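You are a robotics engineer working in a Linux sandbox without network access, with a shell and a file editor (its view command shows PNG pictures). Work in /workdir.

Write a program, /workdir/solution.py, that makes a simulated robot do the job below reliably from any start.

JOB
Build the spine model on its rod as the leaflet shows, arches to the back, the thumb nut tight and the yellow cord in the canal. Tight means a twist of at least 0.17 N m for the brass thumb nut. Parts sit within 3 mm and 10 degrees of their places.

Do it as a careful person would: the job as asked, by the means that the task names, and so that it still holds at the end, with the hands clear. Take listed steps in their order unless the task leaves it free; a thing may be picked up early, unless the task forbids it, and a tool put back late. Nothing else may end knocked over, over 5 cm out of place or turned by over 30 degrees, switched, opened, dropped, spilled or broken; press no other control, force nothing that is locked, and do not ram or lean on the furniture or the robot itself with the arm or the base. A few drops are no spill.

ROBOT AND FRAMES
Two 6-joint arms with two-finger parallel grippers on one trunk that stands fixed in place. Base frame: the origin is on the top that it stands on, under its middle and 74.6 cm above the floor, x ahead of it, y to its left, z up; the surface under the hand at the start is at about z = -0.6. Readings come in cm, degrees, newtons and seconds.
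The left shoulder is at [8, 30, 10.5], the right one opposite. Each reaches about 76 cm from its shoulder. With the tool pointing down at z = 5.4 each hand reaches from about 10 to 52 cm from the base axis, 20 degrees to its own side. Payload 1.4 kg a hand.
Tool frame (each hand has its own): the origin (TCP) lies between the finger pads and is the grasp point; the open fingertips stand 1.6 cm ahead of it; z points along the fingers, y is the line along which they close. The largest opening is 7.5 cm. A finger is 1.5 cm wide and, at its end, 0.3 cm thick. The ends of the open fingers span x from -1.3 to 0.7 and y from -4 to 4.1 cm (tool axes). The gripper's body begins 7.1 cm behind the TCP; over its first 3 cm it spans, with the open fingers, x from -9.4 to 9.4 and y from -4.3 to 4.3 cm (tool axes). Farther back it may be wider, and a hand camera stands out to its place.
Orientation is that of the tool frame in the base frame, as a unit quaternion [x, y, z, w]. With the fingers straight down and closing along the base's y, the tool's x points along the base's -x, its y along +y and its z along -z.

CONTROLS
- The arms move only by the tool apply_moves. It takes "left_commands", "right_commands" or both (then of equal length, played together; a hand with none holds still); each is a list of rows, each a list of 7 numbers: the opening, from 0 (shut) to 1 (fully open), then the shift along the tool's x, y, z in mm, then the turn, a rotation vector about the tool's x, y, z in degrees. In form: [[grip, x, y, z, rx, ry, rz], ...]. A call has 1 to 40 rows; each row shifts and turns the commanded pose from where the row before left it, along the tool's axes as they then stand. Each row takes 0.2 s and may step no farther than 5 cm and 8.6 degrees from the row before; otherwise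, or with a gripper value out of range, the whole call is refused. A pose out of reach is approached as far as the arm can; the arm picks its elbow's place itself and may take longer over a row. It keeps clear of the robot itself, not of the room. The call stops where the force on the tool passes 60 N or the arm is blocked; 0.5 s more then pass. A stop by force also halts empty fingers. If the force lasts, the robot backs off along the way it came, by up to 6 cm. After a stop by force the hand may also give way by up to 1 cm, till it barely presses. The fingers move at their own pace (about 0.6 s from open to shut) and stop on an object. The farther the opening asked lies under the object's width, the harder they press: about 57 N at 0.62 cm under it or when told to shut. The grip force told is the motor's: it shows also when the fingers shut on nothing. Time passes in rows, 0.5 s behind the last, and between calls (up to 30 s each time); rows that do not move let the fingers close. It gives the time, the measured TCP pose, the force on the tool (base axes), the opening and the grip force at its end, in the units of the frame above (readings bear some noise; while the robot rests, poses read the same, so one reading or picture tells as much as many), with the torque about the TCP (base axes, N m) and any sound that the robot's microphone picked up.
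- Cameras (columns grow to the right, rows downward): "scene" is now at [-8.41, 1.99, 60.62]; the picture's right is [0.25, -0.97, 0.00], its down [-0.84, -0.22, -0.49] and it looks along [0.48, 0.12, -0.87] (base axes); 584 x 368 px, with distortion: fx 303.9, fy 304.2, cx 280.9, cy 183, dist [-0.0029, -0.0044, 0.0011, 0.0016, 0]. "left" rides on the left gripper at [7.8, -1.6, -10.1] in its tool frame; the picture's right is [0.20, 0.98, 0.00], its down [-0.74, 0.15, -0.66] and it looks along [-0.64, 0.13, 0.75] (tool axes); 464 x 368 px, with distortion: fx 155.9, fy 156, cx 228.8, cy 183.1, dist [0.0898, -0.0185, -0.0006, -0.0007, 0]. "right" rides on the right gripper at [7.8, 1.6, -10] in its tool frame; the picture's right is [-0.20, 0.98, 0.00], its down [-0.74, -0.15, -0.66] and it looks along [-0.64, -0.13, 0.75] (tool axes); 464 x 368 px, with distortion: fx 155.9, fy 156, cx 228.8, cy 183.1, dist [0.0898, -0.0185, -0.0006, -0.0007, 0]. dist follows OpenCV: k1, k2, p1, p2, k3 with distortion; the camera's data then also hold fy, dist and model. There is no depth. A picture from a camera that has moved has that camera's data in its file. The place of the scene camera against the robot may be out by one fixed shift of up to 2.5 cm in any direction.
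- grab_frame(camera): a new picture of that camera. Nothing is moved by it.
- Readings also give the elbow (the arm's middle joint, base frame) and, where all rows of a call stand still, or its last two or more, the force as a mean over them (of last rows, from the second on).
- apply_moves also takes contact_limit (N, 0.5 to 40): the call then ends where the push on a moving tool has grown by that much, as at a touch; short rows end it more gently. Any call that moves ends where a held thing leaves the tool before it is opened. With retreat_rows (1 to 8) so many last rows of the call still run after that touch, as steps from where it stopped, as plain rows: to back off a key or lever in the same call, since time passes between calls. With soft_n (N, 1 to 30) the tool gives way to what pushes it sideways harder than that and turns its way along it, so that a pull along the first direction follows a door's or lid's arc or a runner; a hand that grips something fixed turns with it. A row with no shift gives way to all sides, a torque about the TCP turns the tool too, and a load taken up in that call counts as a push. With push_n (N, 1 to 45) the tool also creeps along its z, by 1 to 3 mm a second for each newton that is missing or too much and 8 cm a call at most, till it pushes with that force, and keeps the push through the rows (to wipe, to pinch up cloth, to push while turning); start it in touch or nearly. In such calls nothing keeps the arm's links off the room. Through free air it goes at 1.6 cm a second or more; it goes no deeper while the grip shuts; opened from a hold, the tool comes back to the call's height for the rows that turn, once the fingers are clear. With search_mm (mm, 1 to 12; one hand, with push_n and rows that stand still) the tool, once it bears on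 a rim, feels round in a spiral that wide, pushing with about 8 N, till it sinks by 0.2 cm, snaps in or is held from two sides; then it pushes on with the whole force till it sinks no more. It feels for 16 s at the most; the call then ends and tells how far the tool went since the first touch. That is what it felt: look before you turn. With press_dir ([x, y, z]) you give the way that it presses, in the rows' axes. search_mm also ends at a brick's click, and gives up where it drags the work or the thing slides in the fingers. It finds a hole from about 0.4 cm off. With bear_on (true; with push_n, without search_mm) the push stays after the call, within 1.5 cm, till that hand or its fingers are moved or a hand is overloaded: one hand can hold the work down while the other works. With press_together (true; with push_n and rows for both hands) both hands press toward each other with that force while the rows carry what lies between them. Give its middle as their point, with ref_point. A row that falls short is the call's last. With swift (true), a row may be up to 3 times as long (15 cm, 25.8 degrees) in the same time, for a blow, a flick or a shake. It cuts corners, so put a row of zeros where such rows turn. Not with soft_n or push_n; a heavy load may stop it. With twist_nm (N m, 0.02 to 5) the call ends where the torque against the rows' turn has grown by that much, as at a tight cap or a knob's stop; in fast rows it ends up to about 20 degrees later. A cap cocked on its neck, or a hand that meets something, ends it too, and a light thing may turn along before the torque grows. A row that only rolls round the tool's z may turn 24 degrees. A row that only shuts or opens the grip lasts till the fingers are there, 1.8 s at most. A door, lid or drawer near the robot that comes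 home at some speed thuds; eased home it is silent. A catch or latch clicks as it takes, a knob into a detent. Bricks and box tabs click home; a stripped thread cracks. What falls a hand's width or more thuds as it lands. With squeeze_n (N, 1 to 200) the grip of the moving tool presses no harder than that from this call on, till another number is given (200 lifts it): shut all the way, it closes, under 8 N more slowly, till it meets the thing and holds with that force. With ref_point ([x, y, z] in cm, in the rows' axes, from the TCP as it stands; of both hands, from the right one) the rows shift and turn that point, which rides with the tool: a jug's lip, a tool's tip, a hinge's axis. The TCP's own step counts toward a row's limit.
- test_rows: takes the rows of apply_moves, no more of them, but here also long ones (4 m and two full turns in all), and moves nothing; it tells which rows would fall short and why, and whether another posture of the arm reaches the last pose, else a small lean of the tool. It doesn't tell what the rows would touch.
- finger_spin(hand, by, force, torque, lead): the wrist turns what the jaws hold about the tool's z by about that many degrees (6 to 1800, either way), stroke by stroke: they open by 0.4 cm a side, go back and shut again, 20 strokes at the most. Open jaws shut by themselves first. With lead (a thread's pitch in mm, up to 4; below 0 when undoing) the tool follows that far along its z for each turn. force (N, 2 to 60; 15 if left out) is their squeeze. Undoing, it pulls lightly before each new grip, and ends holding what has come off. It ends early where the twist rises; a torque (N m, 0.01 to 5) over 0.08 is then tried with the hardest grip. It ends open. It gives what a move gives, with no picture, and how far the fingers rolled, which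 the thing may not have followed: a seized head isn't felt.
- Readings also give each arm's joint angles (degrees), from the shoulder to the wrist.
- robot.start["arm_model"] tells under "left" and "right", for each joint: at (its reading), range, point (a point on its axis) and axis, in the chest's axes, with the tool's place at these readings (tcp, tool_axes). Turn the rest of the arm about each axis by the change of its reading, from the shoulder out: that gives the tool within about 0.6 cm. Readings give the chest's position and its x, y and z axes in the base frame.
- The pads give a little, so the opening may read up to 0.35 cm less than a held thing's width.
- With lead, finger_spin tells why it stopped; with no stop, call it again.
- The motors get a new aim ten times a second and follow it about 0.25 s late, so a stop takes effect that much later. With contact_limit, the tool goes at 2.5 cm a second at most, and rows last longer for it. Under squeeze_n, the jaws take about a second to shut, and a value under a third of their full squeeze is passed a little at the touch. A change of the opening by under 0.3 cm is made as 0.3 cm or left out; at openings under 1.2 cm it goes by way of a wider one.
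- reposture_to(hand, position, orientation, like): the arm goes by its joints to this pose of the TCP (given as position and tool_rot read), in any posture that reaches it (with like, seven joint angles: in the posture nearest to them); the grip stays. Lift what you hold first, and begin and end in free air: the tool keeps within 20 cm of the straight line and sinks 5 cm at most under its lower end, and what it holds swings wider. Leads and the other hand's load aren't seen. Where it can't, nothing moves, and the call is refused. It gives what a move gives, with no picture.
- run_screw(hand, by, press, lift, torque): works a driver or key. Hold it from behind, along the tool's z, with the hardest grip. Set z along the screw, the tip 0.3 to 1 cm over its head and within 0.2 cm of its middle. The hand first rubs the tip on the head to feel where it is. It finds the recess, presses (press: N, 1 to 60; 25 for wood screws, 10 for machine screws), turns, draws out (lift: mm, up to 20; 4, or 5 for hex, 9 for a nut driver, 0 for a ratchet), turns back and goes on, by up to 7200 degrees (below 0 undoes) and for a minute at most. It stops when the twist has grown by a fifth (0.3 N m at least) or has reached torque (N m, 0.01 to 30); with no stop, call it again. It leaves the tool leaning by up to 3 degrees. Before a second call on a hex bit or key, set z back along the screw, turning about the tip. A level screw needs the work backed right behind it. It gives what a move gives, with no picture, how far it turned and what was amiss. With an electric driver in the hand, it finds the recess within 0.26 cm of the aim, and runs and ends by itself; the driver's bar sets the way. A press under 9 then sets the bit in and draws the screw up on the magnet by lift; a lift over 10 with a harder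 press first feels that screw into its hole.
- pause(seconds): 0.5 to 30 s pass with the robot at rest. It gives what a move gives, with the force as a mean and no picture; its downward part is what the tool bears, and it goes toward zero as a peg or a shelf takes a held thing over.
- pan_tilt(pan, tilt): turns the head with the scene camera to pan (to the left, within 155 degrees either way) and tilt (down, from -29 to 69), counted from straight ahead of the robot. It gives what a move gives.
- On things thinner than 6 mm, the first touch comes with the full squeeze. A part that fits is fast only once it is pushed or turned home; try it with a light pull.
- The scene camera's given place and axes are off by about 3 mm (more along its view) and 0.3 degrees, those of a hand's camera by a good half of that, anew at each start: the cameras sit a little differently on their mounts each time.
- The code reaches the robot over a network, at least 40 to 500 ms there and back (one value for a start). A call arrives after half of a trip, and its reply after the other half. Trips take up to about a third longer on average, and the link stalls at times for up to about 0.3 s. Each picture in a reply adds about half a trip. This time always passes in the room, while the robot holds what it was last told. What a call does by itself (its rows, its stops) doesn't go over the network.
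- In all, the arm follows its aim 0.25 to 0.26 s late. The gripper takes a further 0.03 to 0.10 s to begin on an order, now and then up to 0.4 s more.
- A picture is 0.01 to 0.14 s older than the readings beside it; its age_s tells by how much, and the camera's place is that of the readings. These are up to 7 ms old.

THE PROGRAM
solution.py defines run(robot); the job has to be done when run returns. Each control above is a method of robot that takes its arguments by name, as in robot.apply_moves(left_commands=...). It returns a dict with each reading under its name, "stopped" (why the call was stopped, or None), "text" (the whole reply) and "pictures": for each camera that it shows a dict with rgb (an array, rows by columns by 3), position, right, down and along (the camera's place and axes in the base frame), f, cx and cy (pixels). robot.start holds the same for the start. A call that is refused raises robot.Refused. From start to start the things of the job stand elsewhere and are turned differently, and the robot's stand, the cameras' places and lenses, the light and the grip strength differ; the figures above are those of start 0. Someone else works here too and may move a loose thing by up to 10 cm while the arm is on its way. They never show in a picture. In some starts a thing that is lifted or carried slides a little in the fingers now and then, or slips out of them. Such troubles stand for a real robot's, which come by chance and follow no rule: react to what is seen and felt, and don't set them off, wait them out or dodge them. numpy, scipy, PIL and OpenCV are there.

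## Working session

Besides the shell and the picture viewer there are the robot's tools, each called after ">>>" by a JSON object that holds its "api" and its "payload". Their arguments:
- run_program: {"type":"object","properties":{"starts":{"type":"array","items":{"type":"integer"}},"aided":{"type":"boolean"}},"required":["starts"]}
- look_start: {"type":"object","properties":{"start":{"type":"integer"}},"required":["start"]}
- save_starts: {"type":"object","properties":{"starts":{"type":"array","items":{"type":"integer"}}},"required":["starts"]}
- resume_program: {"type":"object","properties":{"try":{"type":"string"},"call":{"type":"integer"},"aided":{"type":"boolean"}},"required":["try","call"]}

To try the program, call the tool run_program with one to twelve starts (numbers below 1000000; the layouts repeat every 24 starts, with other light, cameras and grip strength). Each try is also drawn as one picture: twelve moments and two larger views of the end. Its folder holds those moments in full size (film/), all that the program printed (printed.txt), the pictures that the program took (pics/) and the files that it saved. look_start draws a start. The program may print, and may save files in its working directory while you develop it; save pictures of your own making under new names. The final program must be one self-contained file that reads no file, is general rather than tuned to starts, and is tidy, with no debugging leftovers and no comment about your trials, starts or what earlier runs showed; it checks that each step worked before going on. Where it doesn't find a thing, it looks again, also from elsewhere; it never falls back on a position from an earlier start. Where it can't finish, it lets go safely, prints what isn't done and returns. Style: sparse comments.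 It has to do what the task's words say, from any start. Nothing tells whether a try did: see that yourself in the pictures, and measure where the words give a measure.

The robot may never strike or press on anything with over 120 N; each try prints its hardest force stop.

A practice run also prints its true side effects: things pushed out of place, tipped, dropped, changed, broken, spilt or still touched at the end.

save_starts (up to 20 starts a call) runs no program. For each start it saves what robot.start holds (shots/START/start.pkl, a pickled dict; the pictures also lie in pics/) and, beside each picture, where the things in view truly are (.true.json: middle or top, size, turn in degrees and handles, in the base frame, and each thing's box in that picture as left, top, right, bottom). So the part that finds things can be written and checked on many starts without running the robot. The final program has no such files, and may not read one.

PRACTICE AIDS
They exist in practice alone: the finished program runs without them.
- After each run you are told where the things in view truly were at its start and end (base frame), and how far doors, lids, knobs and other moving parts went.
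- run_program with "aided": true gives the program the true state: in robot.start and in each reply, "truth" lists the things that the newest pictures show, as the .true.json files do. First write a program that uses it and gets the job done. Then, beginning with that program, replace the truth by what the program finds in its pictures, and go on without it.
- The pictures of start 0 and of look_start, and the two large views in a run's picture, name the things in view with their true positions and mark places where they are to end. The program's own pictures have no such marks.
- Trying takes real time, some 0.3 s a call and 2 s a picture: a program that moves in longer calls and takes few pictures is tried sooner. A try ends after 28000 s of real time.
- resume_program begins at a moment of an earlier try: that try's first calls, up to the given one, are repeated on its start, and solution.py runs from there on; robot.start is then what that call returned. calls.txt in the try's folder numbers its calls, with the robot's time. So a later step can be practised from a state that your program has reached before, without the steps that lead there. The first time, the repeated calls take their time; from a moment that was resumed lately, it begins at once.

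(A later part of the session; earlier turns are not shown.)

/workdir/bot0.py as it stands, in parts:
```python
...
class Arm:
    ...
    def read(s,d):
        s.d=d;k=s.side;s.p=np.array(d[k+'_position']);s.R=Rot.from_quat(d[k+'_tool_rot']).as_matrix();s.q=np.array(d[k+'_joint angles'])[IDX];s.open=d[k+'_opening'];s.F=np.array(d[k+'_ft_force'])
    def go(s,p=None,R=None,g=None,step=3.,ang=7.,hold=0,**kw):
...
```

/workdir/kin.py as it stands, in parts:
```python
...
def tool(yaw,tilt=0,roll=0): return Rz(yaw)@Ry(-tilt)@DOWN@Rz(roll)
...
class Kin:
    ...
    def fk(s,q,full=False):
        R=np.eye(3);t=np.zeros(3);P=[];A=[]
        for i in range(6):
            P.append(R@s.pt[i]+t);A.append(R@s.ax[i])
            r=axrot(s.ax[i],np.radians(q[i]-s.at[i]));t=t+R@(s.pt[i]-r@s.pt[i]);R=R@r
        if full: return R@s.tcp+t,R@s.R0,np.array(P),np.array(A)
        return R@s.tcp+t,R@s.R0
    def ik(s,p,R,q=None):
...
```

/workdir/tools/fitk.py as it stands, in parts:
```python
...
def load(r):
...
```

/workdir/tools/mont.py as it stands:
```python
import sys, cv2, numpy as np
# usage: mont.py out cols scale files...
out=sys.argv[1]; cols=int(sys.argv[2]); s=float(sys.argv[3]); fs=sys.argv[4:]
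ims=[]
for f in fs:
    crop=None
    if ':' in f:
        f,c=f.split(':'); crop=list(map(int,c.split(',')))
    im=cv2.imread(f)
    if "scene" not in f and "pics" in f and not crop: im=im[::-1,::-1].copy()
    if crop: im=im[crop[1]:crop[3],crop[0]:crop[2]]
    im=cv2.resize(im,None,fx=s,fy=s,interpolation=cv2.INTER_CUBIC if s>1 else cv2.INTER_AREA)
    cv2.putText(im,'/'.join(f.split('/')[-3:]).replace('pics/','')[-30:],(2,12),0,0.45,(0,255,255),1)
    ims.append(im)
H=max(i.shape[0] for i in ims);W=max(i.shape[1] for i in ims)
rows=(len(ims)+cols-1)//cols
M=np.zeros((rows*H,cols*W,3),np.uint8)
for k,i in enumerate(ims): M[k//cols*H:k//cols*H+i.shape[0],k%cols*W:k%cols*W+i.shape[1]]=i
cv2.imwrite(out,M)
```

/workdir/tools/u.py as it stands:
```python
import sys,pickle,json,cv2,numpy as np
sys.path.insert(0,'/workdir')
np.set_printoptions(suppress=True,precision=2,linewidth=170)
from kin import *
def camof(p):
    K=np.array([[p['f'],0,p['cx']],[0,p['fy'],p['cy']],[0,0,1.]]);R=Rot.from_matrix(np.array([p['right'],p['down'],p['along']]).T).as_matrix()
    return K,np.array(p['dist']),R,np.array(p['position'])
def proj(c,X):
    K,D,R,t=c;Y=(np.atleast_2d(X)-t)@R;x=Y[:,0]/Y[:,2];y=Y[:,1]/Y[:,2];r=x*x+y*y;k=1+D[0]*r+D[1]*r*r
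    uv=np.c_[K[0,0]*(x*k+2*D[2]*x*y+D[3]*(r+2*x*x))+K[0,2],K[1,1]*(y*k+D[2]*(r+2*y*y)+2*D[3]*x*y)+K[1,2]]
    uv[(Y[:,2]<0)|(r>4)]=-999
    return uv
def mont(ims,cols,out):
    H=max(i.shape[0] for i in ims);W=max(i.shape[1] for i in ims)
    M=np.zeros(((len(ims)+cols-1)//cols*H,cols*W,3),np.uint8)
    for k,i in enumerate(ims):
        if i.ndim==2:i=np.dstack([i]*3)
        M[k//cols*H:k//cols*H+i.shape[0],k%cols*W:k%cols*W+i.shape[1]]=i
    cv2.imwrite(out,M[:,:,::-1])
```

```bash
cd /workdir; grep right runs/005_start11/printed.txt | sed 's/ q .*None//; s/\[\]//' | cut -c9-170 | tail -41 | head -39
```

```text
 [ 28. -26.  20.] err [-0.15  0.05 -0.04] [-0.3  0.1  0.5] F [-0.1  0.5 -0.9] 300.8 
 [ 28.1 -26.   20. ] err [-0.23  0.05 -0.1 ] [-0.2  0.2  0.5] F [-0.5  0.7 -1.6] 301.7 
 [ 28.2 -26.   20. ] err [-0.26  0.05 -0.21] [-0.4  0.5  0.4] F [-1.4  0.7 -1.9] 302.5 
 [ 28.3 -26.   20. ] err [-0.35  0.04 -0.24] [-0.3  0.5  0.5] F [-0.8  0.6 -1.4] 303.3 
 [ 28.4 -26.   20. ] err [-0.4   0.02 -0.26] [-0.4  0.7  0.3] F [-0.6  0.4 -2.3] 304.1 
 [ 28.5 -26.   20. ] err [-0.51  0.02 -0.26] [-0.4  0.7  0.3] F [-1.   0.5 -1.7] 304.9 
 [ 28.4 -26.   20. ] err [-0.4  -0.01 -0.26] [-0.3  0.7  0.2] F [-0.6  0.2 -0.7] 305.7 
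 [ 28.3 -26.   20. ] err [-0.31  0.   -0.26] [-0.3  0.7  0.2] F [-0.2 -0.1 -1.1] 306.6 
 [ 28.2 -26.   20. ] err [-0.22  0.   -0.25] [-0.2  0.7  0.3] F [-0.4  0.6 -1.4] 307.4 
 [ 28.1 -26.   20. ] err [-0.13 -0.01 -0.21] [-0.2  0.7  0.3] F [-0.2 -0.2 -1.2] 308.1 
 [ 28. -26.  20.] err [-0.03  0.06 -0.23] [-0.2  0.6  0.3] F [ 0.8  0.9 -0.8] 308.9 
 [ 27.9 -26.   20. ] err [ 0.02  0.01 -0.09] [-0.2  0.2  0.1] F [0.2 1.7 0.1] 309.8 
 [ 27.8 -26.   20. ] err [ 0.11  0.   -0.07] [-0.2  0.2  0.1] F [ 0.7  0.6 -0.2] 310.6 
 [ 27.7 -26.   20. ] err [ 0.13 -0.01 -0.05] [-0.1  0.2  0.3] F [ 0.9 -0.3  0.4] 311.4 
 [ 28.  -25.9  20. ] err [-0.17 -0.01 -0.04] [-0.1  0.2  0.3] F [-0.9 -1.  -1.1] 312.2 
 [ 28.  -25.8  20. ] err [-0.18 -0.1  -0.04] [-0.1  0.2  0.2] F [ 0.  -0.9 -0.1] 313.0 
 [ 28.  -25.7  20. ] err [-0.19 -0.03 -0.03] [-0.   0.2  0.3] F [-0.3 -1.  -1.7] 313.8 
 [ 28.  -25.6  20. ] err [-0.19 -0.09 -0.06] [0.  0.4 0.3] F [-0.5 -0.5 -0.9] 314.6 
 [ 28.  -25.5  20. ] err [-0.25 -0.05 -0.05] [0.  0.3 0.4] F [-0.1 -1.7  0. ] 315.4 
 [ 28.  -25.6  20. ] err [-0.25  0.05 -0.05] [0.  0.3 0.4] F [ 0.1 -0.6  1.1] 316.2 
 [ 28.  -25.7  20. ] err [-0.22  0.06 -0.06] [0.1 0.4 0.2] F [ 0.   0.1 -0.2] 317.0 
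 [ 28.  -25.8  20. ] err [-0.22  0.13 -0.09] [0.1 0.4 0.1] F [-1.7  1.5 -0.2] 317.8 
 [ 28.  -25.9  20. ] err [-0.17  0.05 -0.07] [-0.   0.3 -0.2] F [-0.7 -0.3 -1.8] 318.6 
 [ 28. -26.  20.] err [-0.16  0.02 -0.05] [-0.   0.3 -0.2] F [-0.4  1.4 -0.8] 319.4 
 [ 28.  -26.1  20. ] err [-0.13 -0.01 -0.05] [-0.1  0.3 -0.5] F [-0.3  0.3 -0.8] 320.2 
 [ 28.  -26.2  20. ] err [-0.1  -0.01 -0.04] [-0.1  0.1 -0.3] F [-0.4  1.6 -0.7] 321.0 
 [ 28.  -26.3  20. ] err [-0.07 -0.01 -0.06] [-0.1  0.1 -0.3] F [ 0.2  0.8 -1. ] 321.8 
 [ 28.  -26.   20.1] err [-0.12 -0.04 -0.14] [0.  0.3 0.1] F [ 0.2 -0.7 -1. ] 322.6 
 [ 28.  -26.   20.2] err [-0.1   0.   -0.19] [0.  0.1 0.2] F [-1.1 -1.1 -2. ] 323.4 
 [ 28.  -26.   20.3] err [-0.11  0.04 -0.24] [-0.   0.1  0.3] F [-1.4  0.2 -3. ] 324.2 
 [ 28.  -26.   20.4] err [-0.13  0.08 -0.18] [0.1 0.  0.3] F [-1.7 -0.7 -2.4] 325.1 
 [ 28.  -26.   20.5] err [-0.13  0.08 -0.28] [0.1 0.  0.3] F [ 0.4 -0.2 -1.2] 325.9 
 [ 28.  -26.   20.4] err [-0.11 -0.03 -0.18] [0.  0.  0.2] F [-0.2 -0.2 -1.9] 326.6 
 [ 28.  -26.   20.3] err [-0.12 -0.01 -0.09] [0.  0.  0.2] F [0.6 0.5 0.1] 327.4 
 [ 28.  -26.   20.2] err [-0.11  0.    0.01] [0.  0.  0.2] F [ 0.3 -0.6  0.8] 328.2 
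 [ 28.  -26.   20.1] err [-0.16  0.03  0.08] [0.1 0.  0.3] F [0.4 0.2 1.9] 329.1 
 [ 28. -26.  20.] err [-0.16  0.03  0.18] [0.1 0.  0.3] F [ 1.4 -0.6  1.9] 329.9 
 [ 28.  -26.   19.9] err [-0.19  0.04  0.17] [-0.   0.2  0.2] F [0.1 0.  2.1] 330.6 
 [ 28.  -26.   19.8] err [-0.15  0.06  0.1 ] [-0.   0.3  0.2] F [ 1.7 -0.7  1.7] 331.4 
```

```bash
cd /workdir
cat > e3.py <<'E'
def run(robot):
    rng=np.random.default_rng(1);D=[]
    for side in ('left','right'):
        A=Arm(robot,side);A.g=1;sg=1 if side=='left' else -1
        p=np.array([30,38*sg,22.]);T=tool(15*sg,35)
        d=robot.reposture_to(hand=side,position=list(p),orientation=list(Rot.from_matrix(T).as_quat()));A.read(d);A.cp,A.cR=p,T
        if sg>0:print(d['text'][:900])
        for p,T in (([32,45*sg,28],tool(20*sg,45)),([20,68*sg,12],tool(60*sg,30))):
            q0=A.K.ik(np.array(p),T)[0]
            for i in range(30):
                q=q0+rng.normal(0,1,6)*(2 if i<15 else .6)
                A.go(*A.K.fk(q),step=1.5 if i else 3);D.append((side,q,A.K.ik(A.p,A.R,q)[0],A.q,A.F))
        A.go([30,38*sg,22],tool(15*sg,35))
    pickle.dump(D,open('D.pkl','wb'))
    print(' '*3000)
E
cat kin.py bot0.py e3.py > solution.py
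```

```text
(no output)
```

>>> {"api": "run_program", "payload": {"starts": [11,2]}}

```text
start 11: the program ran to its end; ended at 129 s after 124 calls; force stops 0; side effects: none; picture: runs/006_start11/film.png
truly, at the start (base frame, cm): spinal disc middle [21.2, -10.0, -0.1], turned -29.0 degrees; red tipped vertebra middle [41.5, 21.5, 0.8], turned -84.0 degrees; spinal disc middle [45.1, -21.2, -0.1], turned 75.0 degrees; orange tipped vertebra middle [11.4, 13.5, 0.8], turned 126.0 degrees; yellow tipped vertebra middle [26.0, 25.5, 0.8], turned -125.0 degrees; spinal disc middle [37.2, -29.9, -0.1], turned -5.0 degrees; green tipped vertebra middle [41.0, 9.7, 0.7], turned -63.0 degrees; spinal disc middle [21.0, -23.5, -0.1], turned -42.0 degrees; blue tipped vertebra middle [40.0, 35.5, 0.7], turned -109.0 degrees; spinal disc middle [49.3, -12.6, -0.1], turned 71.0 degrees; purple tipped vertebra middle [18.0, 1.3, 0.6], turned -98.0 degrees; black collar middle [35.0, -39.7, 0.0], turned -14.0 degrees; spinal cord model middle [50.6, -32.0, 0.3], turned 148.0 degrees; brass thumb nut middle [28.6, -23.8, 0.2], turned -179.0 degrees; cord holder middle [45.9, -47.4, 3.4], turned -88.0 degrees; leaflet middle [58.7, 17.6, 12.8], turned -91.0 degrees
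truly, at the end (base frame, cm): spinal disc middle [21.2, -10.0, -0.1], turned -29.0 degrees; red tipped vertebra middle [41.5, 21.5, 0.8], turned -84.0 degrees; spinal disc middle [45.1, -21.2, -0.1], turned 75.0 degrees; orange tipped vertebra middle [11.4, 13.5, 0.8], turned 126.0 degrees; spinal disc middle [15.8, -36.0, -0.1], turned 131.0 degrees; yellow tipped vertebra middle [26.0, 25.5, 0.8], turned -125.0 degrees; spinal disc middle [37.2, -29.9, -0.1], turned -5.0 degrees; green tipped vertebra middle [41.0, 9.7, 0.7], turned -63.0 degrees; spinal disc middle [21.0, -23.5, -0.1], turned -42.0 degrees; blue tipped vertebra middle [40.0, 35.5, 0.7], turned -109.0 degrees; spinal disc middle [49.3, -12.6, -0.1], turned 71.0 degrees; purple tipped vertebra middle [18.0, 1.3, 0.6], turned -98.0 degrees; black collar middle [35.0, -39.7, 0.0], turned -14.0 degrees; spinal cord model middle [50.6, -32.0, 0.3], turned 148.0 degrees; brass thumb nut middle [28.6, -23.8, 0.2], turned -179.0 degrees; cord holder middle [45.9, -47.4, 3.4], turned -88.0 degrees

start 2: the program ran to its end; ended at 143 s after 124 calls; force stops 0; side effects: none; picture: runs/006_start2/film.png
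truly, at the start (base frame, cm): spinal disc middle [44.4, -10.3, -0.4], turned 6.0 degrees; red tipped vertebra middle [35.8, 12.0, 0.4], turned -106.0 degrees; spinal disc middle [54.2, -19.7, -0.4], turned -131.0 degrees; orange tipped vertebra middle [11.2, -10.1, 0.4], turned 12.0 degrees; spinal disc middle [8.7, -49.5, -0.4], turned -73.0 degrees; yellow tipped vertebra middle [20.5, 34.0, 0.4], turned -102.0 degrees; spinal disc middle [20.4, -2.9, -0.4], turned -98.0 degrees; green tipped vertebra middle [20.5, 6.9, 0.4], turned -8.0 degrees; spinal disc middle [58.7, -48.3, -0.4], turned -45.0 degrees; blue tipped vertebra middle [33.5, 27.8, 0.4], turned -26.0 degrees; spinal disc middle [30.0, -53.1, -0.4], turned 143.0 degrees; purple tipped vertebra middle [17.7, 19.3, 0.3], turned 46.0 degrees; black collar middle [35.8, -27.5, -0.4], turned -124.0 degrees; spinal cord model middle [23.4, -42.0, 0.0], turned -105.0 degrees; brass thumb nut middle [49.0, -30.0, -0.1], turned -79.0 degrees; leaflet middle [54.7, 16.8, 12.4], turned -86.0 degrees
truly, at the end (base frame, cm): spinal disc middle [44.4, -10.3, -0.4], turned 6.0 degrees; red tipped vertebra middle [35.8, 12.0, 0.4], turned -106.0 degrees; spinal disc middle [54.2, -19.7, -0.4], turned -131.0 degrees; orange tipped vertebra middle [11.2, -10.1, 0.4], turned 12.0 degrees; yellow tipped vertebra middle [20.5, 34.0, 0.4], turned -102.0 degrees; spinal disc middle [20.4, -2.9, -0.4], turned -98.0 degrees; green tipped vertebra middle [20.5, 6.9, 0.4], turned -8.0 degrees; spinal disc middle [58.7, -48.3, -0.4], turned -45.0 degrees; blue tipped vertebra middle [33.5, 27.8, 0.4], turned -26.0 degrees; spinal disc middle [30.0, -53.1, -0.4], turned 143.0 degrees; purple tipped vertebra middle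 [17.7, 19.3, 0.3], turned 46.0 degrees; black collar middle [35.8, -27.5, -0.4], turned -124.0 degrees; spinal cord model middle [23.4, -42.0, 0.0], turned -105.0 degrees; brass thumb nut middle [49.0, -30.0, -0.1], turned -79.0 degrees; cord holder middle [42.6, -48.3, 3.1], turned -87.0 degrees; leaflet middle [54.7, 16.8, 12.4], turned -86.0 degrees
```

```bash
cd /workdir; head -8 runs/006_start11/printed.txt; python3 - <<'E'
import sys;sys.path.insert(0,'tools')
from u import *
ims=[]
for r in ('006_start11','006_start2'):
  D=pickle.load(open(f'runs/{r}/D.pkl','rb'))
  for s in ('left','right'):
    o=[d for d in D if d[0]==s];qc=np.array([d[1] for d in o]);qm=np.array([d[2] for d in o]);dq=np.diff(qm,axis=0);e=(qc-qm)[1:]
    for j in range(6):
        im=np.full((200,240,3),255,np.uint8);cv2.line(im,(120,0),(120,200),(0,0,0));cv2.line(im,(0,100),(240,100),(0,0,0));cv2.rectangle(im,(0,0),(239,199),(0,0,0))
        for k in range(len(e)):cv2.circle(im,(int(120+np.clip(dq[k,j],-3.9,3.9)*30),int(100-e[k,j]*100)),2,(255,0,0) if k<29 else (0,0,255),-1)
        ims.append(im)
mont(ims,6,'v/a.png')
E
```

```text
clock: 1.3
left_position: [30.02, 38.01, 22.09]
left_tool_rot: [-0.129, 0.946, 0.042, 0.296]
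left_ft_force: [1.4, 0.2, 2.2]
left_wrist_torque: [-0.02, 0.03, 0.03]
left_opening: 7.49
left_gripper_force: 0.0
left_joint angles: [-19.2, -22.6, 0.0, 104.4, 63.5, 88.0, -3.1]
```

View /workdir/v/a.png

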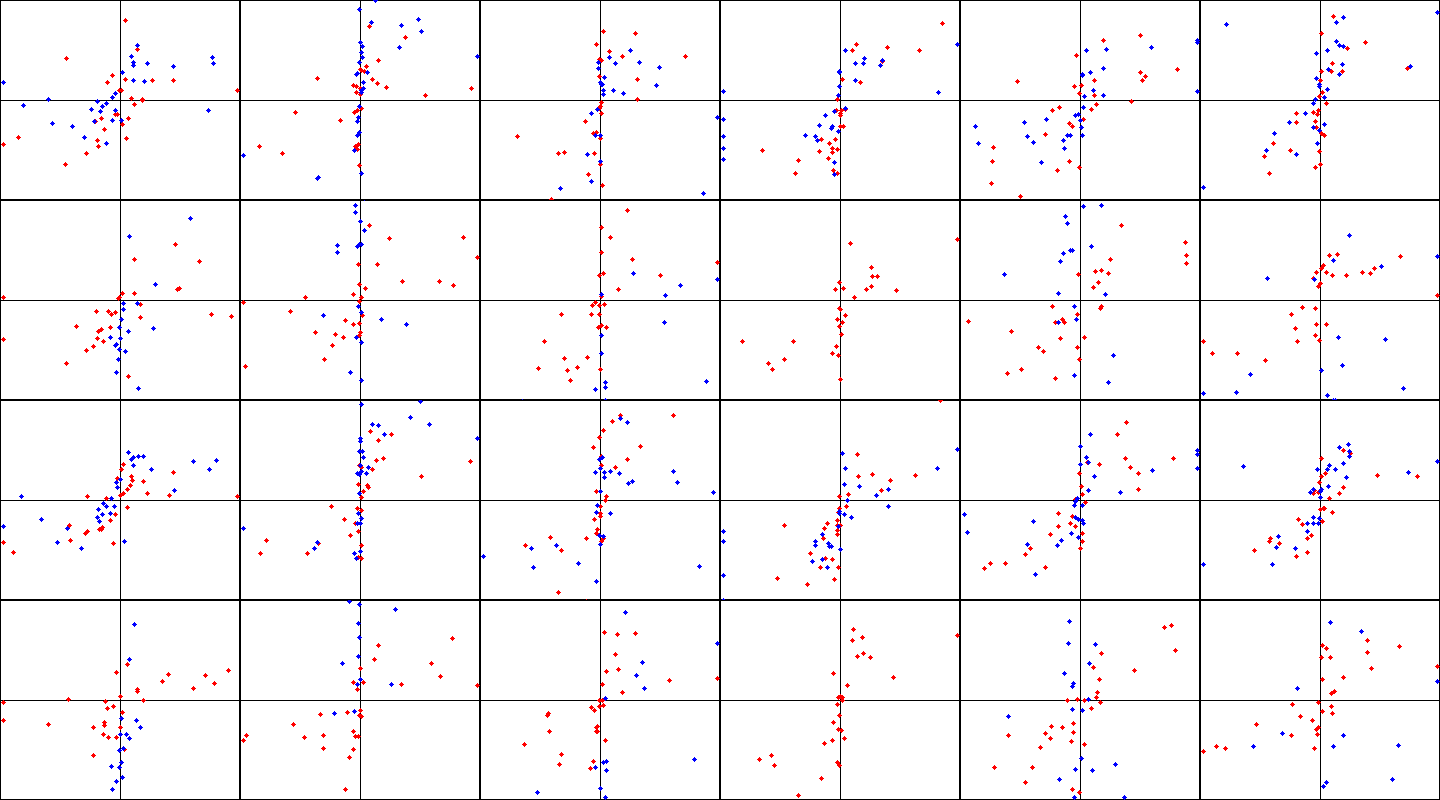

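```bash
cd /workdir; python3 - <<'E'
import sys;sys.path.insert(0,'tools')
from u import *
D=pickle.load(open(f'runs/006_start11/D.pkl','rb'))
np.set_printoptions(precision=1,floatmode='fixed',sign=' ')
for i in list(range(1,30))+list(range(88,96)):
    d=D[i];print(i,'dcmd',d[1]-D[i-1][1],'dq',d[3]-D[i-1][3],'e',d[1]-d[3],'ik-q',d[2]-d[3])
E
sed -n '106,110p' runs/006_start11/printed.txt | cut -c1-200;  grep 'right go' runs/006_start11/printed.txt | sed -n '29,33p;61p' | cut -c1-200
```

```text
1 dcmd [-1.8 -0.5  0.1  3.2 -1.8  0.2] dq [-2.0  0.0 -0.2  2.5 -2.3 -0.1] e [ 0.5  0.4 -1.3  0.7  0.2  0.2] ik-q [ 0.0  0.1 -0.1  0.2  0.1  0.0]
2 dcmd [-0.4 -1.5 -1.7  0.6  0.0 -1.7] dq [-0.2 -1.2 -1.6  0.8  0.0 -1.0] e [ 0.3  0.1 -1.4  0.5  0.3 -0.5] ik-q [ 0.0 -0.1  0.0 -0.1  0.1  0.1]
3 dcmd [-0.1 -0.2  1.0 -1.7  2.5  2.6] dq [ 0.1 -0.2 -0.1 -0.8  2.1  1.6] e [ 0.1  0.1 -0.3 -0.5  0.7  0.5] ik-q [-0.0 -0.0  0.0  0.0  0.0 -0.0]
4 dcmd [-3.9 -3.3 -0.4 -0.3 -2.2 -1.6] dq [-3.4 -2.6 -0.4 -0.1 -1.1 -0.8] e [-0.4 -0.6 -0.3 -0.7 -0.4 -0.2] ik-q [-0.0 -0.0 -0.1  0.0 -0.0 -0.0]
5 dcmd [ 9.7  1.6 -0.4  4.9  0.9  0.9] dq [ 9.1  0.6 -0.1  3.5  0.4  0.3] e [ 0.2  0.4 -0.6  0.7  0.1  0.4] ik-q [ 0.1 -0.0  0.1 -0.0  0.1  0.1]
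6 dcmd [-5.3 -1.1  1.1 -3.9 -3.7 -2.7] dq [-4.7  0.0  0.0 -2.7 -2.9 -1.8] e [-0.4 -0.7  0.5 -0.4 -0.8 -0.5] ik-q [ 0.0 -0.0 -0.0  0.1  0.1  0.0]
7 dcmd [ 0.9  1.4 -0.5 -0.0  2.5  0.4] dq [ 0.4  0.6  0.0 -0.1  1.5  0.1] e [ 0.1  0.1 -0.0 -0.3  0.2 -0.3] ik-q [ 0.1 -0.0  0.0  0.0  0.3  0.1]
8 dcmd [ 1.3  3.7  0.8 -1.8  1.4  0.0] dq [ 1.2  3.7  0.2 -1.5  1.0 -0.1] e [ 0.2  0.1  0.6 -0.7  0.6 -0.2] ik-q [ 0.0 -0.0 -0.1  0.1  0.0  0.0]
9 dcmd [ 0.6 -3.9  1.2  1.6 -4.0  0.4] dq [ 0.8 -3.3  1.1  0.8 -2.8  0.1] e [-0.0 -0.5  0.7  0.1 -0.5  0.1] ik-q [-0.0 -0.1  0.0 -0.1 -0.0  0.0]
10 dcmd [-1.7  2.7 -3.8 -2.2  2.9 -0.3] dq [-1.1  2.1 -2.6 -1.5  2.2  0.0] e [-0.6  0.1 -0.5 -0.6  0.2 -0.2] ik-q [-0.0  0.0 -0.1  0.1 -0.1 -0.1]
11 dcmd [ 0.4  1.0 -1.3  2.7  2.1  0.3] dq [ 0.2  0.9 -1.3  1.6  2.1  0.2] e [-0.4  0.1 -0.5  0.6  0.1 -0.1] ik-q [-0.0  0.0  0.0  0.1 -0.1 -0.0]
12 dcmd [-2.1 -0.0  3.8  1.3 -3.1 -2.4] dq [-2.0  0.0  2.9  1.4 -2.2 -1.8] e [-0.5  0.1  0.4  0.5 -0.8 -0.6] ik-q [ 0.2  0.0 -0.1  0.1  0.1  0.1]
13 dcmd [ 1.4 -2.4  1.0 -1.4 -2.6  0.6] dq [ 0.9 -2.1  1.2 -0.5 -2.8 -0.1] e [ 0.0 -0.2  0.2 -0.5 -0.6  0.0] ik-q [ 0.0 -0.0  0.0 -0.1  0.0  0.1]
14 dcmd [ 2.0  2.3 -2.8 -0.4  4.2  3.3] dq [ 1.8  1.5 -1.6 -0.5  3.2  3.1] e [ 0.2  0.6 -1.0 -0.3  0.4  0.3] ik-q [ 0.0 -0.0 -0.0  0.1  0.1 -0.1]
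15 dcmd [-1.2 -1.2  1.2 -0.2 -0.3 -2.3] dq [-0.8 -0.1  0.0  0.0  0.0 -1.6] e [-0.2 -0.5  0.2 -0.5  0.1 -0.4] ik-q [-0.0 -0.0 -0.0 -0.0  0.0  0.0]
16 dcmd [-0.6 -0.1 -0.8  0.4 -1.0  1.9] dq [-0.5 -0.3 -0.1 -0.1 -0.3  0.9] e [-0.4 -0.4 -0.5 -0.0 -0.6  0.5] ik-q [-0.1  0.1 -0.1  0.2  0.0  0.0]
17 dcmd [ 0.0  0.4  1.6  0.0 -0.1 -1.4] dq [-0.2 -0.1  1.1  0.0 -0.7 -0.7] e [-0.1  0.1  0.0 -0.0 -0.0 -0.2] ik-q [ 0.0 -0.0  0.0  0.1  0.0 -0.1]
18 dcmd [ 1.1 -0.5 -1.1 -0.1  0.4  1.4] dq [ 0.2 -0.2 -0.3  0.1  0.0  0.4] e [ 0.8 -0.1 -0.8 -0.3  0.4  0.8] ik-q [-0.0 -0.0 -0.1  0.0 -0.1  0.0]
19 dcmd [-1.0  0.1 -0.0  0.2 -0.5 -0.1] dq [-0.4 -0.1  0.0  0.0 -0.3  0.1] e [ 0.2  0.0 -0.9 -0.1  0.2  0.6] ik-q [-0.0 -0.0  0.0 -0.1  0.0 -0.0]
20 dcmd [ 0.9 -0.9 -1.1  0.1  2.1 -1.0] dq [ 0.6 -0.7 -1.3  0.0  2.1 -0.2] e [ 0.4 -0.2 -0.6  0.0  0.2 -0.2] ik-q [-0.1  0.0 -0.1  0.1 -0.1 -0.1]
21 dcmd [-1.7  1.3  1.0 -0.7 -1.7  0.9] dq [-0.9  0.3  0.1 -0.2 -1.0  0.3] e [-0.3  0.8  0.3 -0.4 -0.5  0.4] ik-q [ 0.1  0.0 -0.1  0.1  0.2  0.1]
22 dcmd [ 0.5 -0.2  0.4 -0.2  0.0 -0.9] dq [ 0.3  0.3  0.3 -0.2  0.1  0.0] e [-0.1  0.3  0.4 -0.4 -0.6 -0.4] ik-q [ 0.1 -0.1 -0.1  0.0  0.1  0.1]
23 dcmd [ 0.2 -0.8 -0.5  1.4  0.2  0.5] dq [ 0.0 -0.1 -0.1  0.5 -0.2  0.0] e [ 0.1 -0.5 -0.1  0.4 -0.3  0.1] ik-q [ 0.0 -0.0  0.1 -0.1  0.0  0.1]
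24 dcmd [ 0.3  0.4  0.5 -0.6  0.2 -0.7] dq [ 0.2  0.1  0.1 -0.1  0.0  0.0] e [ 0.2 -0.1  0.3 -0.1 -0.1 -0.6] ik-q [ 0.0 -0.0 -0.1  0.1  0.1  0.1]
25 dcmd [ 0.2 -0.1 -0.5 -0.8 -0.4  1.7] dq [ 0.4 -0.1  0.0 -0.3 -0.3  0.8] e [ 0.0 -0.1 -0.2 -0.6 -0.2  0.3] ik-q [ 0.0 -0.0 -0.1  0.0  0.1  0.0]
26 dcmd [-1.2  0.5 -0.6  0.5  0.8 -1.1] dq [-0.7  0.1 -0.3  0.1  0.5 -0.2] e [-0.5  0.2 -0.5 -0.1  0.1 -0.6] ik-q [-0.0 -0.1  0.0 -0.0  0.1  0.1]
27 dcmd [ 0.3  0.0  1.7  0.4  0.6  0.3] dq [ 0.2 -0.1  0.9 -0.1  0.7  0.0] e [-0.3  0.4  0.3  0.4  0.1 -0.3] ik-q [-0.1  0.1 -0.1  0.2 -0.1 -0.1]
28 dcmd [ 0.0 -0.2 -0.5 -0.3 -1.2 -0.0] dq [-0.2  0.1 -0.1  0.1 -1.0 -0.1] e [-0.1  0.0 -0.1 -0.1 -0.1 -0.3] ik-q [ 0.0 -0.0 -0.0  0.1 -0.0  0.1]
29 dcmd [-0.6  0.6 -0.3 -0.8  0.4  0.7] dq [-0.6  0.4  0.0 -0.2  0.4  0.1] e [-0.2  0.2 -0.4 -0.6 -0.1  0.3] ik-q [ 0.0  0.0  0.0  0.1 -0.0  0.0]
88 dcmd [ 0.1 -2.1 -2.2  0.1 -0.4 -0.5] dq [-0.2 -1.2 -1.3  0.3 -0.8 -0.2] e [-0.2 -0.5 -0.2 -0.2 -0.1 -0.0] ik-q [-0.1  0.0 -0.1 -0.0 -0.0  0.0]
89 dcmd [ 1.0  0.4  1.1  1.5  1.1  0.2] dq [ 0.4 -0.1  0.3  1.0  0.6  0.0] e [ 0.4 -0.0  0.6  0.3  0.4  0.2] ik-q [ 0.0 -0.1 -0.0  0.1  0.1 -0.1]
90 dcmd [-37.1  30.8   2.1 -17.5   3.5   2.1] dq [-34.1  26.9   3.5 -12.2   2.0   2.0] e [-2.6  3.9 -0.8 -5.0  1.8  0.3] ik-q [-0.1 -0.0  0.0 -0.1 -0.2 -0.0]
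91 dcmd [ 0.9 -4.1  2.2  0.9 -2.1 -3.4] dq [-0.3 -0.8  1.2 -0.8 -0.8 -2.4] e [-1.4  0.6  0.2 -3.3  0.6 -0.7] ik-q [-0.0  0.0 -0.1  0.1  0.1  0.1]
92 dcmd [-2.5 -0.8  1.7  0.2  3.9  1.6] dq [-2.2 -0.8  2.2 -1.1  2.0  0.5] e [-1.7  0.5 -0.3 -2.0  2.4  0.4] ik-q [ 0.0  0.1 -0.1  0.1  0.0  0.0]
93 dcmd [ 1.4  3.5 -3.4 -0.8  0.5  1.4] dq [ 0.7  1.6 -2.7  3.0  0.9  2.3] e [-0.9  2.4 -1.0 -5.8  2.0 -0.5] ik-q [-0.0  0.0 -0.0  0.0 -0.1 -0.1]
94 dcmd [-1.0 -0.3  1.1  1.8 -1.7 -5.6] dq [-0.8 -0.1  0.1  1.2 -0.5 -5.2] e [-1.1  2.2  0.0 -5.2  0.8 -0.9] ik-q [-0.0  0.0 -0.1  0.1 -0.1  0.0]
95 dcmd [ 1.9  3.6  1.7 -1.8 -0.3 -0.2] dq [ 1.1  2.6  0.6  0.2  1.1  0.5] e [-0.3  3.2  1.1 -7.2 -0.6 -1.6] ik-q [-0.0 -0.0 -0.0  0.1 -0.1  0.0]
right go [ 31.87 -45.48  27.9 ] err [-0.12  0.43 -0.15] [0.4 0.5 0.8] F [-0.4  2.   0.2] q [-34.2 -16.2  90.6  62.7  80.3 -10. ] op 7.49 None 88.0 []
right go [ 31.88 -45.25  27.75] err [ 0.16  0.23 -0.04] [0.1 0.5 0.3] F [-0.6 -0.7 -0.7] q [-34.1 -16.7  91.7  61.1  80.1  -9.9] op 7.49 None 88.8 []
right go [ 32.23 -45.01  27.79] err [-0.1   0.13 -0.08] [-0.   0.3  0.2] F [-0.8 -0.2 -1.3] q [-33.3 -16.7  91.7  61.1  80.9  -9.8] op 7.49 None 89.6 []
right go [ 31.96 -45.51  26.8 ] err [0.02 0.07 0.59] [-1.1 -0.5  0.3] F [-0.1  0.1  0.8] q [-34.5 -16.1  91.7  61.1  80.7  -9.4] op 7.49 None 90.5 []
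right go [ 31.69 -45.2   29.16] err [ 0.13 -0.01 -0.42] [0.5 0.7 0. ] F [ 0.2 -1.3  1.3] q [-34.7 -17.3  90.4  61.4  79.9  -9.6] op 7.49 None 91.7 []
right go [ 31.69 -45.2   29.16] err [ 0.13 -0.01 -0.42] [0.5 0.7 0. ] F [ 0.2 -1.3  1.3] q [-34.7 -17.3  90.4  61.4  79.9  -9.6] op 7.49 None 91.7 []
right go [ 31.4  -44.69  27.87] err [ 0.05 -0.21  0.47] [-0.5 -0.8 -0. ] F [-1.7 -1.3 -1.2] q [-34.3 -17.4  90.7  62.4  80.5  -9.6] op 7.49 None 92.5 []
right go [ 20.31 -68.14  11.59] err [1.26 3.2  1.54] [ 2.3 -0.9  3.7] F [ 1.7 19.3  5.6] q [-68.4   9.5  94.2  50.2  82.5  -7.6] op 7.37 None 95.3 []
right go [ 20.76 -66.47  12.99] err [0.58 1.63 0.09] [2.7 0.2 0.9] F [2.4 2.4 4.1] q [-68.7   8.7  95.4  49.4  81.7 -10. ] op 7.45 None 96.3 []
right go [ 17.98 -66.62  12.48] err [ 1.38  1.51 -0.06] [ 2.3 -1.3  3.1] F [4.4 3.1 3.8] q [-70.9   7.9  97.6  48.3  83.7  -9.5] op 7.45 None 97.3 []
right go [ 30. -38.  22.] err [-0.17  0.05 -0.53] [0.1 0.5 0.4] F [-1.1 -0.7 -2.9] q [-19.6 -23.2 106.   62.7  87.3  -4.1] op 7.49 None 128.8 []
```

```bash
cd /workdir
mkdir -p src; cat > src/a_geom.py <<'E'
import itertools

import cv2
import numpy as np
from scipy import ndimage
from scipy.spatial.transform import Rotation

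UP = np.array([0.0, 0.0, 1.0])
JOINTS = [0, 1, 3, 4, 5, 6]


def norm(v):
    return np.linalg.norm(v, axis=-1)


def unit(v):
    return v / norm(v)[..., None]


def wrap(angle, period=360.0):
    return (angle + period / 2) % period - period / 2


def vec(x, y, z):
    return np.stack(np.broadcast_arrays(x, y, z), -1).astype(float)


def heading(angle):
    return vec(np.cos(np.radians(angle)), np.sin(np.radians(angle)), 0)


def bearing(v):
    return np.degrees(np.arctan2(v[..., 1], v[..., 0]))


def apply(rot, v):
    return (rot @ np.asarray(v, float)[..., None])[..., 0]


def turn(axis, angle):
    a = np.radians(angle)
    i, j = (axis + 1) % 3, (axis + 2) % 3
    rot = np.zeros(np.shape(a) + (3, 3))
    rot[..., axis, axis] = 1
    rot[..., i, i] = rot[..., j, j] = np.cos(a)
    rot[..., j, i] = np.sin(a)
    rot[..., i, j] = -np.sin(a)
    return rot


def from_rotvec(degrees):
    return Rotation.from_rotvec(degrees, degrees=True).as_matrix()


def to_rotvec(rot):
    return Rotation.from_matrix(rot).as_rotvec(degrees=True)


def attitude(yaw, tilt):
    """Tool axes with the fingers raised by tilt from straight down toward the heading yaw."""
    return turn(2, yaw) @ turn(1, 180.0 - np.asarray(tilt))


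class Chain:
    """Kinematics of one arm, as read from the motors and as calibrated by its camera."""

    # base turn, base shift, joint offsets, sag, play of the first joint, camera turn, camera shift
    SPREAD = np.array([1, 1.5, 1, 1, .7, .7, 1, 1, 2.5, 2, 2, .1, .15, .3, .5, .1,
                       .2, .2, .2, .15, .15, .15])

    def __init__(self, start, side):
        model = start["arm_model"][side]
        points = np.array(model["point"])[JOINTS] + start["chest position"]
        axes = np.array(model["axis"])[JOINTS]
        at = np.array(model["at"])[JOINTS]
        self.low, self.high = np.array(model["range"])[JOINTS].T
        self.mirror = -np.sign(axes[0, 2])
        self.base = vec(*points[0, :2], points[1, 2])
        fore = points[3] - points[2]
        self.crank = at[1] + at[2] - np.degrees(np.arccos(unit(fore)[2]))
        self.links = norm(np.array([points[1] - self.base, points[2] - points[1], fore,
                                    np.cross(points[4] - points[3], axes[4])]))
        self.hand = np.zeros(3)
        wrist, rot = self.nominal(at)
        self.hand = rot.T @ (np.add(model["tcp"], start["chest position"]) - wrist)
        self.cal = np.zeros(len(self.SPREAD))

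    def skeleton(self, q):
        """Shoulder, elbow and both wrist points, and the tool's axes."""
        yaw = -self.mirror * q[..., 0]
        pitch = np.cumsum(q[..., 1:4], -1) - [0, self.crank, 0]
        out = heading(yaw)[..., None, :]
        a = np.radians(np.concatenate([np.full_like(q[..., :1], 90), pitch], -1))[..., None]
        points = self.base + np.cumsum(self.links[:, None] * (np.sin(a) * out + np.cos(a) * UP), -2)
        rot = (turn(2, yaw) @ turn(1, pitch[..., 2]) @ turn(0, self.mirror * (90 - q[..., 4]))
               @ turn(2, -self.mirror * q[..., 5]))
        return points, rot

    def nominal(self, q):
        points, rot = self.skeleton(q)
        return points[..., 3, :] + apply(rot, self.hand), rot

    def nominal_joints(self, p, rot):
        wrist = p - apply(rot, self.hand) - self.base
        yaw = bearing(wrist)
        local = turn(2, -yaw) @ rot
        pitch = np.degrees(np.arctan2(local[..., 0, 2], local[..., 2, 2])) % 360
        local = turn(1, -pitch) @ local
        swing = np.degrees(np.arctan2(-local[..., 1, 2], local[..., 2, 2]))
        roll = np.degrees(np.arctan2(-local[..., 0, 1], local[..., 0, 0]))
        offset, upper, fore, drop = self.links
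        r = norm(wrist[..., :2]) - offset - drop * np.sin(np.radians(pitch))
        z = wrist[..., 2] - drop * np.cos(np.radians(pitch))
        bend = np.arccos(np.clip((r * r + z * z - upper ** 2 - fore ** 2) / (2 * upper * fore), -1, 1))
        q2 = np.degrees(np.arctan2(r, z) - np.arctan2(fore * np.sin(bend), upper + fore * np.cos(bend)))
        q3 = np.degrees(bend) + self.crank
        m = self.mirror
        return np.stack([-m * yaw, q2, q3, pitch - q2 - q3, 90 - m * swing, -m * roll], -1)

    def joint_error(self, q, cal):
        points, rot = self.skeleton(q)
        yaw = -self.mirror * q[..., 0]
        reach = np.sum((points - self.base) * heading(yaw)[..., None, :], -1)
        levers = np.diff(reach, axis=-1) * [0.33, 0.22, 0.13]
        levers[..., 2] += 0.9 * np.sum(rot[..., 2] * heading(yaw), -1)
        error = np.zeros(q.shape)
        error[..., 1:] = cal[6:11]
        error[..., 1:4] += cal[11:14] * (np.cumsum(levers[..., ::-1], -1)[..., ::-1] - [6, 5, 0])
        error[..., 4] += cal[14] * self.mirror * np.sum(rot[..., 2] * heading(yaw + 90), -1)
        return error

    def pose(self, q, play=0.0, cal=None):
        cal = self.cal if cal is None else cal
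        true = q + self.joint_error(q, cal)
        true[..., 0] += cal[15] * play
        p, rot = self.nominal(true)
        lean = from_rotvec(cal[:3])
        return apply(lean, p - self.base) + self.base + cal[3:6], lean @ rot

    def joints(self, p, rot):
        lean = from_rotvec(-self.cal[:3])
        true = self.nominal_joints(apply(lean, p - self.base - self.cal[3:6]) + self.base, lean @ rot)
        return true - self.joint_error(true - self.joint_error(true, self.cal), self.cal)

    def room(self, q):
        """Degrees left to the nearest joint limit or to the stretched elbow."""
        limits = np.minimum(q - self.low, self.high - q).min(-1)
        return np.minimum(limits, (q[..., 2] - self.crank - 12) / 2)


class Camera:
    """A pinhole camera with lens distortion at a pose."""

    def __init__(self, picture):
        self.rgb = picture["rgb"]
        self.matrix = np.array([[picture["f"], 0, picture["cx"]],
                                [0, picture.get("fy", picture["f"]), picture["cy"]], [0, 0, 1.0]])
        self.dist = np.array(picture.get("dist", np.zeros(5)), float)
        self.p = np.array(picture["position"], float)
        self.rot = Rotation.from_matrix(np.array([picture[k] for k in ("right", "down", "along")]).T).as_matrix()

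    def project(self, points):
        local = (points - self.p) @ self.rot
        depth = np.maximum(local[..., 2], 0.1)
        x, y = local[..., 0] / depth, local[..., 1] / depth
        far = np.maximum(np.hypot(x, y) / 2, 1)
        x, y = x / far, y / far
        k1, k2, p1, p2 = self.dist[:4]
        r = x * x + y * y
        gain = 1 + k1 * r + k2 * r * r
        xy = np.stack([x * gain + 2 * p1 * x * y + p2 * (r + 2 * x * x),
                       y * gain + 2 * p2 * x * y + p1 * (r + 2 * y * y)], -1)
        return xy * np.minimum(far, 5)[..., None] * np.diag(self.matrix)[:2] + self.matrix[:2, 2]

    def rays(self, pixels):
        """Unit rays in the camera's own axes."""
        xy = cv2.undistortPointsIter(np.array(pixels, float).reshape(-1, 1, 2), self.matrix, self.dist,
                                     None, None, (cv2.TERM_CRITERIA_COUNT, 20, 0))[:, 0]
        return unit(vec(*xy.T, 1))

    def on_plane(self, pixels, z):
        rays = self.rays(pixels) @ self.rot.T
        return self.p + rays * ((z - self.p[2]) / np.minimum(rays[:, 2:], -1e-3))
E
cat > src/x_arm0.py <<'E'
import pickle,time
np.set_printoptions(suppress=True,precision=2,linewidth=200)
LOG=[]
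class Arm:
    FRICTION=np.array([.3,.35,.45,.5,.45,.4])
    def __init__(s,robot,side):
        s.robot=robot;s.side=side;s.chain=Chain(robot.start,side);s.grip=1.;s.play=0;s.q=None;s.read(robot.start);s.aim=s.q.copy();s.bias=np.zeros(6)
    def read(s,d):
        k=s.side;s.reply=d;q=np.array(d[k+'_joint angles'],float)[JOINTS]
        p,_=s.chain.nominal(q+np.r_[np.zeros((1,6)),np.eye(6)*.1]);J=(p[1:]-p[0]).T*10
        q=q+J.T@np.linalg.solve(J@J.T+.12*np.eye(3),d[k+'_position']-p[0])
        if s.q is not None:s.play=np.clip(s.play+(q[0]-s.q[0])/.12,-1,1)
        s.q=q;s.opening=d[k+'_opening'];s.force=np.array(d[k+'_ft_force']);s.torque=np.array(d[k+'_wrist_torque'])
    def pose(s):return s.chain.pose(s.q,s.play)
    def sync(s,q):
        p,R=s.chain.nominal(q);s.read(s.robot.reposture_to(hand=s.side,position=p.tolist(),orientation=Rotation.from_matrix(R).as_quat().tolist()));s.aim=q.copy();s.goal=q.copy()
    def send(s,qs,tag='',**kw):
        for i in range(0,len(qs),40):
            part=np.vstack([s.aim,qs[i:i+40]]);p,R=s.chain.nominal(part);Rt=R[:-1].transpose(0,2,1)
            rows=np.c_[np.full(len(Rt),s.grip),10*apply(Rt,np.diff(p,axis=0)),to_rotvec(Rt@R[1:])]
            d=s.robot.apply_moves(**{s.side+'_commands':rows.tolist()},**kw);s.read(d);s.aim=part[-1]
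            extra=[l for l in d['text'].split('\n') if not l.startswith(('clock','left_','right_','chest','head','left joints','right joints'))]
            if extra or d['stopped']:print('   !!',d['stopped'],extra)
        if tag:
            p,R=s.pose();pg,Rg=s.chain.pose(s.goal);print(f"{d['clock']:.0f} {s.side[0]} {tag} p",p,'e',p-pg,to_rotvec(R@Rg.T).round(1),'lag',(s.aim-s.q).round(1),'F',s.force,'T',s.torque,'op',s.opening,d[s.side+'_gripper_force'])
        return d
    def follow(s,qs,tag='',hold=0,**kw):
        assert s.chain.room(qs).min()>0,(s.chain.room(qs),qs[-1])
        dq=np.diff(np.vstack([s.q,qs]),axis=0);s.goal=qs[-1]
        cmd=qs+s.FRICTION*np.clip(dq/.15,-1,1)
        return s.send(np.vstack([cmd]+[cmd[-1]]*hold),tag,**kw)
    def swing(s,p,R,tag='',**kw):
        q=s.chain.joints(np.array(p,float),R)
        for n in range(1,80):
            qs=np.linspace(s.goal,q,n+1);P,Q=s.chain.nominal(qs)
            if norm(np.diff(P,axis=0)).max()<3.8 and norm(to_rotvec(Q[1:]@Q[:-1].transpose(0,2,1))).max()<6:break
        return s.follow(qs[1:],tag,**kw)
    def line(s,p,R=None,tag='',step=2.,ang=5.,**kw):
        p0,R0=s.chain.pose(s.goal);R=R0 if R is None else R;w=to_rotvec(R@R0.T);n=int(max(norm(p-p0)/step,norm(w)/ang))+1;t=np.arange(1,n+1)[:,None]/n
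        return s.follow(s.chain.joints(p0+t*(p-p0),from_rotvec(t*w)@R0),tag,**kw)
    def settle(s,tol=.06,n=6,tag=''):
        pg,Rg=s.chain.pose(s.goal)
        for i in range(n):
            if norm(s.pose()[0]-pg)<tol:break
            e=s.goal-s.q;e[0]-=s.chain.cal[15]*s.play;lag=s.aim-s.q;sg=np.sign(e)
            lead=np.maximum(lag*sg,.7*s.FRICTION)*sg
            s.send(np.where(abs(e)>.04,s.q+e+lead,s.aim)[None],tag)
    def jaws(s,cm,tag='',**kw):
        s.grip=cm/7.5;return s.send(s.aim[None],tag,**kw)
    def snap(s,name='',cam=None):
        cam=cam or s.side;d=s.robot.grab_frame(camera=cam)
        LOG.append(dict(name=name,side=cam,pic=d['pictures'][cam],q=s.q,play=s.play,opening=s.opening,truth=d.get('truth'),all={a.side:(a.q,a.play,a.opening) for a in ARMS}));return d
ARMS=[]
def run(robot):
    ARMS.extend([Arm(robot,'left'),Arm(robot,'right')])
    try:main(robot,*ARMS)
    except Exception:
        import traceback;print(traceback.format_exc())
    pickle.dump(LOG,open('D.pkl','wb'));pickle.dump(robot.start,open('start.pkl','wb'));print(' '*3000)
E
cat > e4.py <<'E'
def main(robot,L,R):
    tr=robot.start['truth']
    for A in (L,R):A.sync(A.chain.joints(vec(30,30*A.chain.mirror,16),attitude(0,15)))
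    def around(A,t,views):
        c=np.array(t['centre']);az=bearing(c-A.chain.base)
        for dy,ti,h,back in views:
            T=attitude(az+dy,ti);p=c+UP*h+heading(az+dy)*back
            q=A.chain.joints(p,T)
            if A.chain.room(q)<4:continue
            A.swing(p,T,t['name'][:6],hold=1);A.snap(t['name'])
    V=[(-70,-15,5,0),(-60,25,5,0),(0,30,5,0),(0,-20,5,-1),(60,25,5,0),(75,-15,5,0)]
    for n in ('blue','red','green','yellow','purple','orange'):
        around(L,[t for t in tr if t['name'].startswith(n)][0],V if n!='orange' else [(0,-20,5,-1),(0,10,5,0),(60,20,5,0),(85,-10,5,0)])
    L.swing([28,22,16],attitude(-20,20),'')
    for t in tr:
        if t['name'] in('brass thumb nut','black collar') or t['centre'][:2]==[21.0,-23.5]:around(R,t,[(-50,0,4,0),(0,35,3.5,2),(0,-20,4,-1),(45,20,4,1)])
    R.swing([40,-30,10],attitude(0,20),'')
    around(R,[t for t in tr if 'cord model' in t['name']][0],[(0,35,4,2),(0,5,4,1),(-50,25,4,1),(25,15,5,1)])
    R.swing([25,-28,15],attitude(10,25),'')
    rod=vec(36.3,-8.7,0)
    for yaw,ti,z,back in ((40,10,12,11),(0,15,12,11),(-20,30,10,9),(0,45,14,6),(0,45,22,6),(10,45,30,2),(35,35,30,0),(35,50,31,-3),(60,45,30,2),(70,45,22,6),(80,40,12,7),(80,15,13,11)):
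        R.swing(rod+UP*z-back*heading(yaw),attitude(yaw,ti),'stand',hold=1);R.snap('stand')
    R.swing([25,-25,20],attitude(20,35),'')
    R.swing([22,-8,20],attitude(20,45),'')
    for p,yaw,ti in (([19,5,24],-70,45),([24,4,25],-100,45),([27,2,26],-115,50)):
        if L.chain.room(L.chain.joints(np.array(p,float),attitude(yaw,ti)))>2:L.swing(p,attitude(yaw,ti),'grip',hold=1);L.snap('gripper')
    L.swing([19,5,24],attitude(-70,45),'grip',hold=1)
    for o in (6,4.4,3,2.2,1.2,0):R.jaws(o,'jaw');L.jaws(o);R.snap('jaws');L.snap('jaws')
    L.jaws(7.5);R.jaws(4.4)
    L.swing([22,12,22],attitude(-80,45),'grip',hold=1)
    R.swing([21,0,20],attitude(90,50),'',hold=1);L.snap('gripper')
E
python3 - <<'E'
import sys,pickle;sys.path.insert(0,'src')
from a_geom import *
D=pickle.load(open('runs/005_start11/D.pkl','rb'));st=pickle.load(open('runs/005_start11/start.pkl','rb'))
for s in ('left','right'):
    C=Chain(st,s);print(C.links,C.hand,C.crank,C.base)
    q=np.array([d['rd'][s+'_joint angles'] for d in D])[:,JOINTS];p=np.array([d['rd'][s+'_position'] for d in D]);R=Rotation.from_quat([d['rd'][s+'_tool_rot'] for d in D]).as_matrix()
    m=[d['side']==s for d in D];q,p,R=q[m],p[m],R[m]
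    P,Q=C.nominal(q);print((P-p).mean(0),(P-p).std(0),to_rotvec(Q@R.transpose(0,2,1)).mean(0),abs(C.nominal_joints(P,Q)-q).max())
    C.cal=C.SPREAD*1;print(abs(C.joints(*C.pose(q))-q).max())
E
cat src/a_geom.py src/x_arm0.py e4.py > solution.py
```

```text
[ 2.0001     26.40127648 25.22571307  7.39568128] [ 4.40060867e+00 -1.53516371e-03  1.66330690e+01] 13.76371763413458 [ 6.01 30.01 10.48]
[ 0.00697018  0.00448429 -0.02317476] [0.02322826 0.02283744 0.02307755] [ 0.00590166  0.00523669 -0.00520672] 4.973799150320701e-14
0.0008424515193112825
[ 2.0001     26.40854786 25.22025773  7.39529336] [4.39570254e+00 2.04429976e-03 1.66366643e+01] 13.751821068874335 [  6.01 -29.99  10.48]
[ 0.00764053  0.01411265 -0.02261853] [0.01595678 0.01846573 0.01752161] [0.00928216 0.00237787 0.00240864] 5.684341886080802e-14
0.0006182494898752111
```

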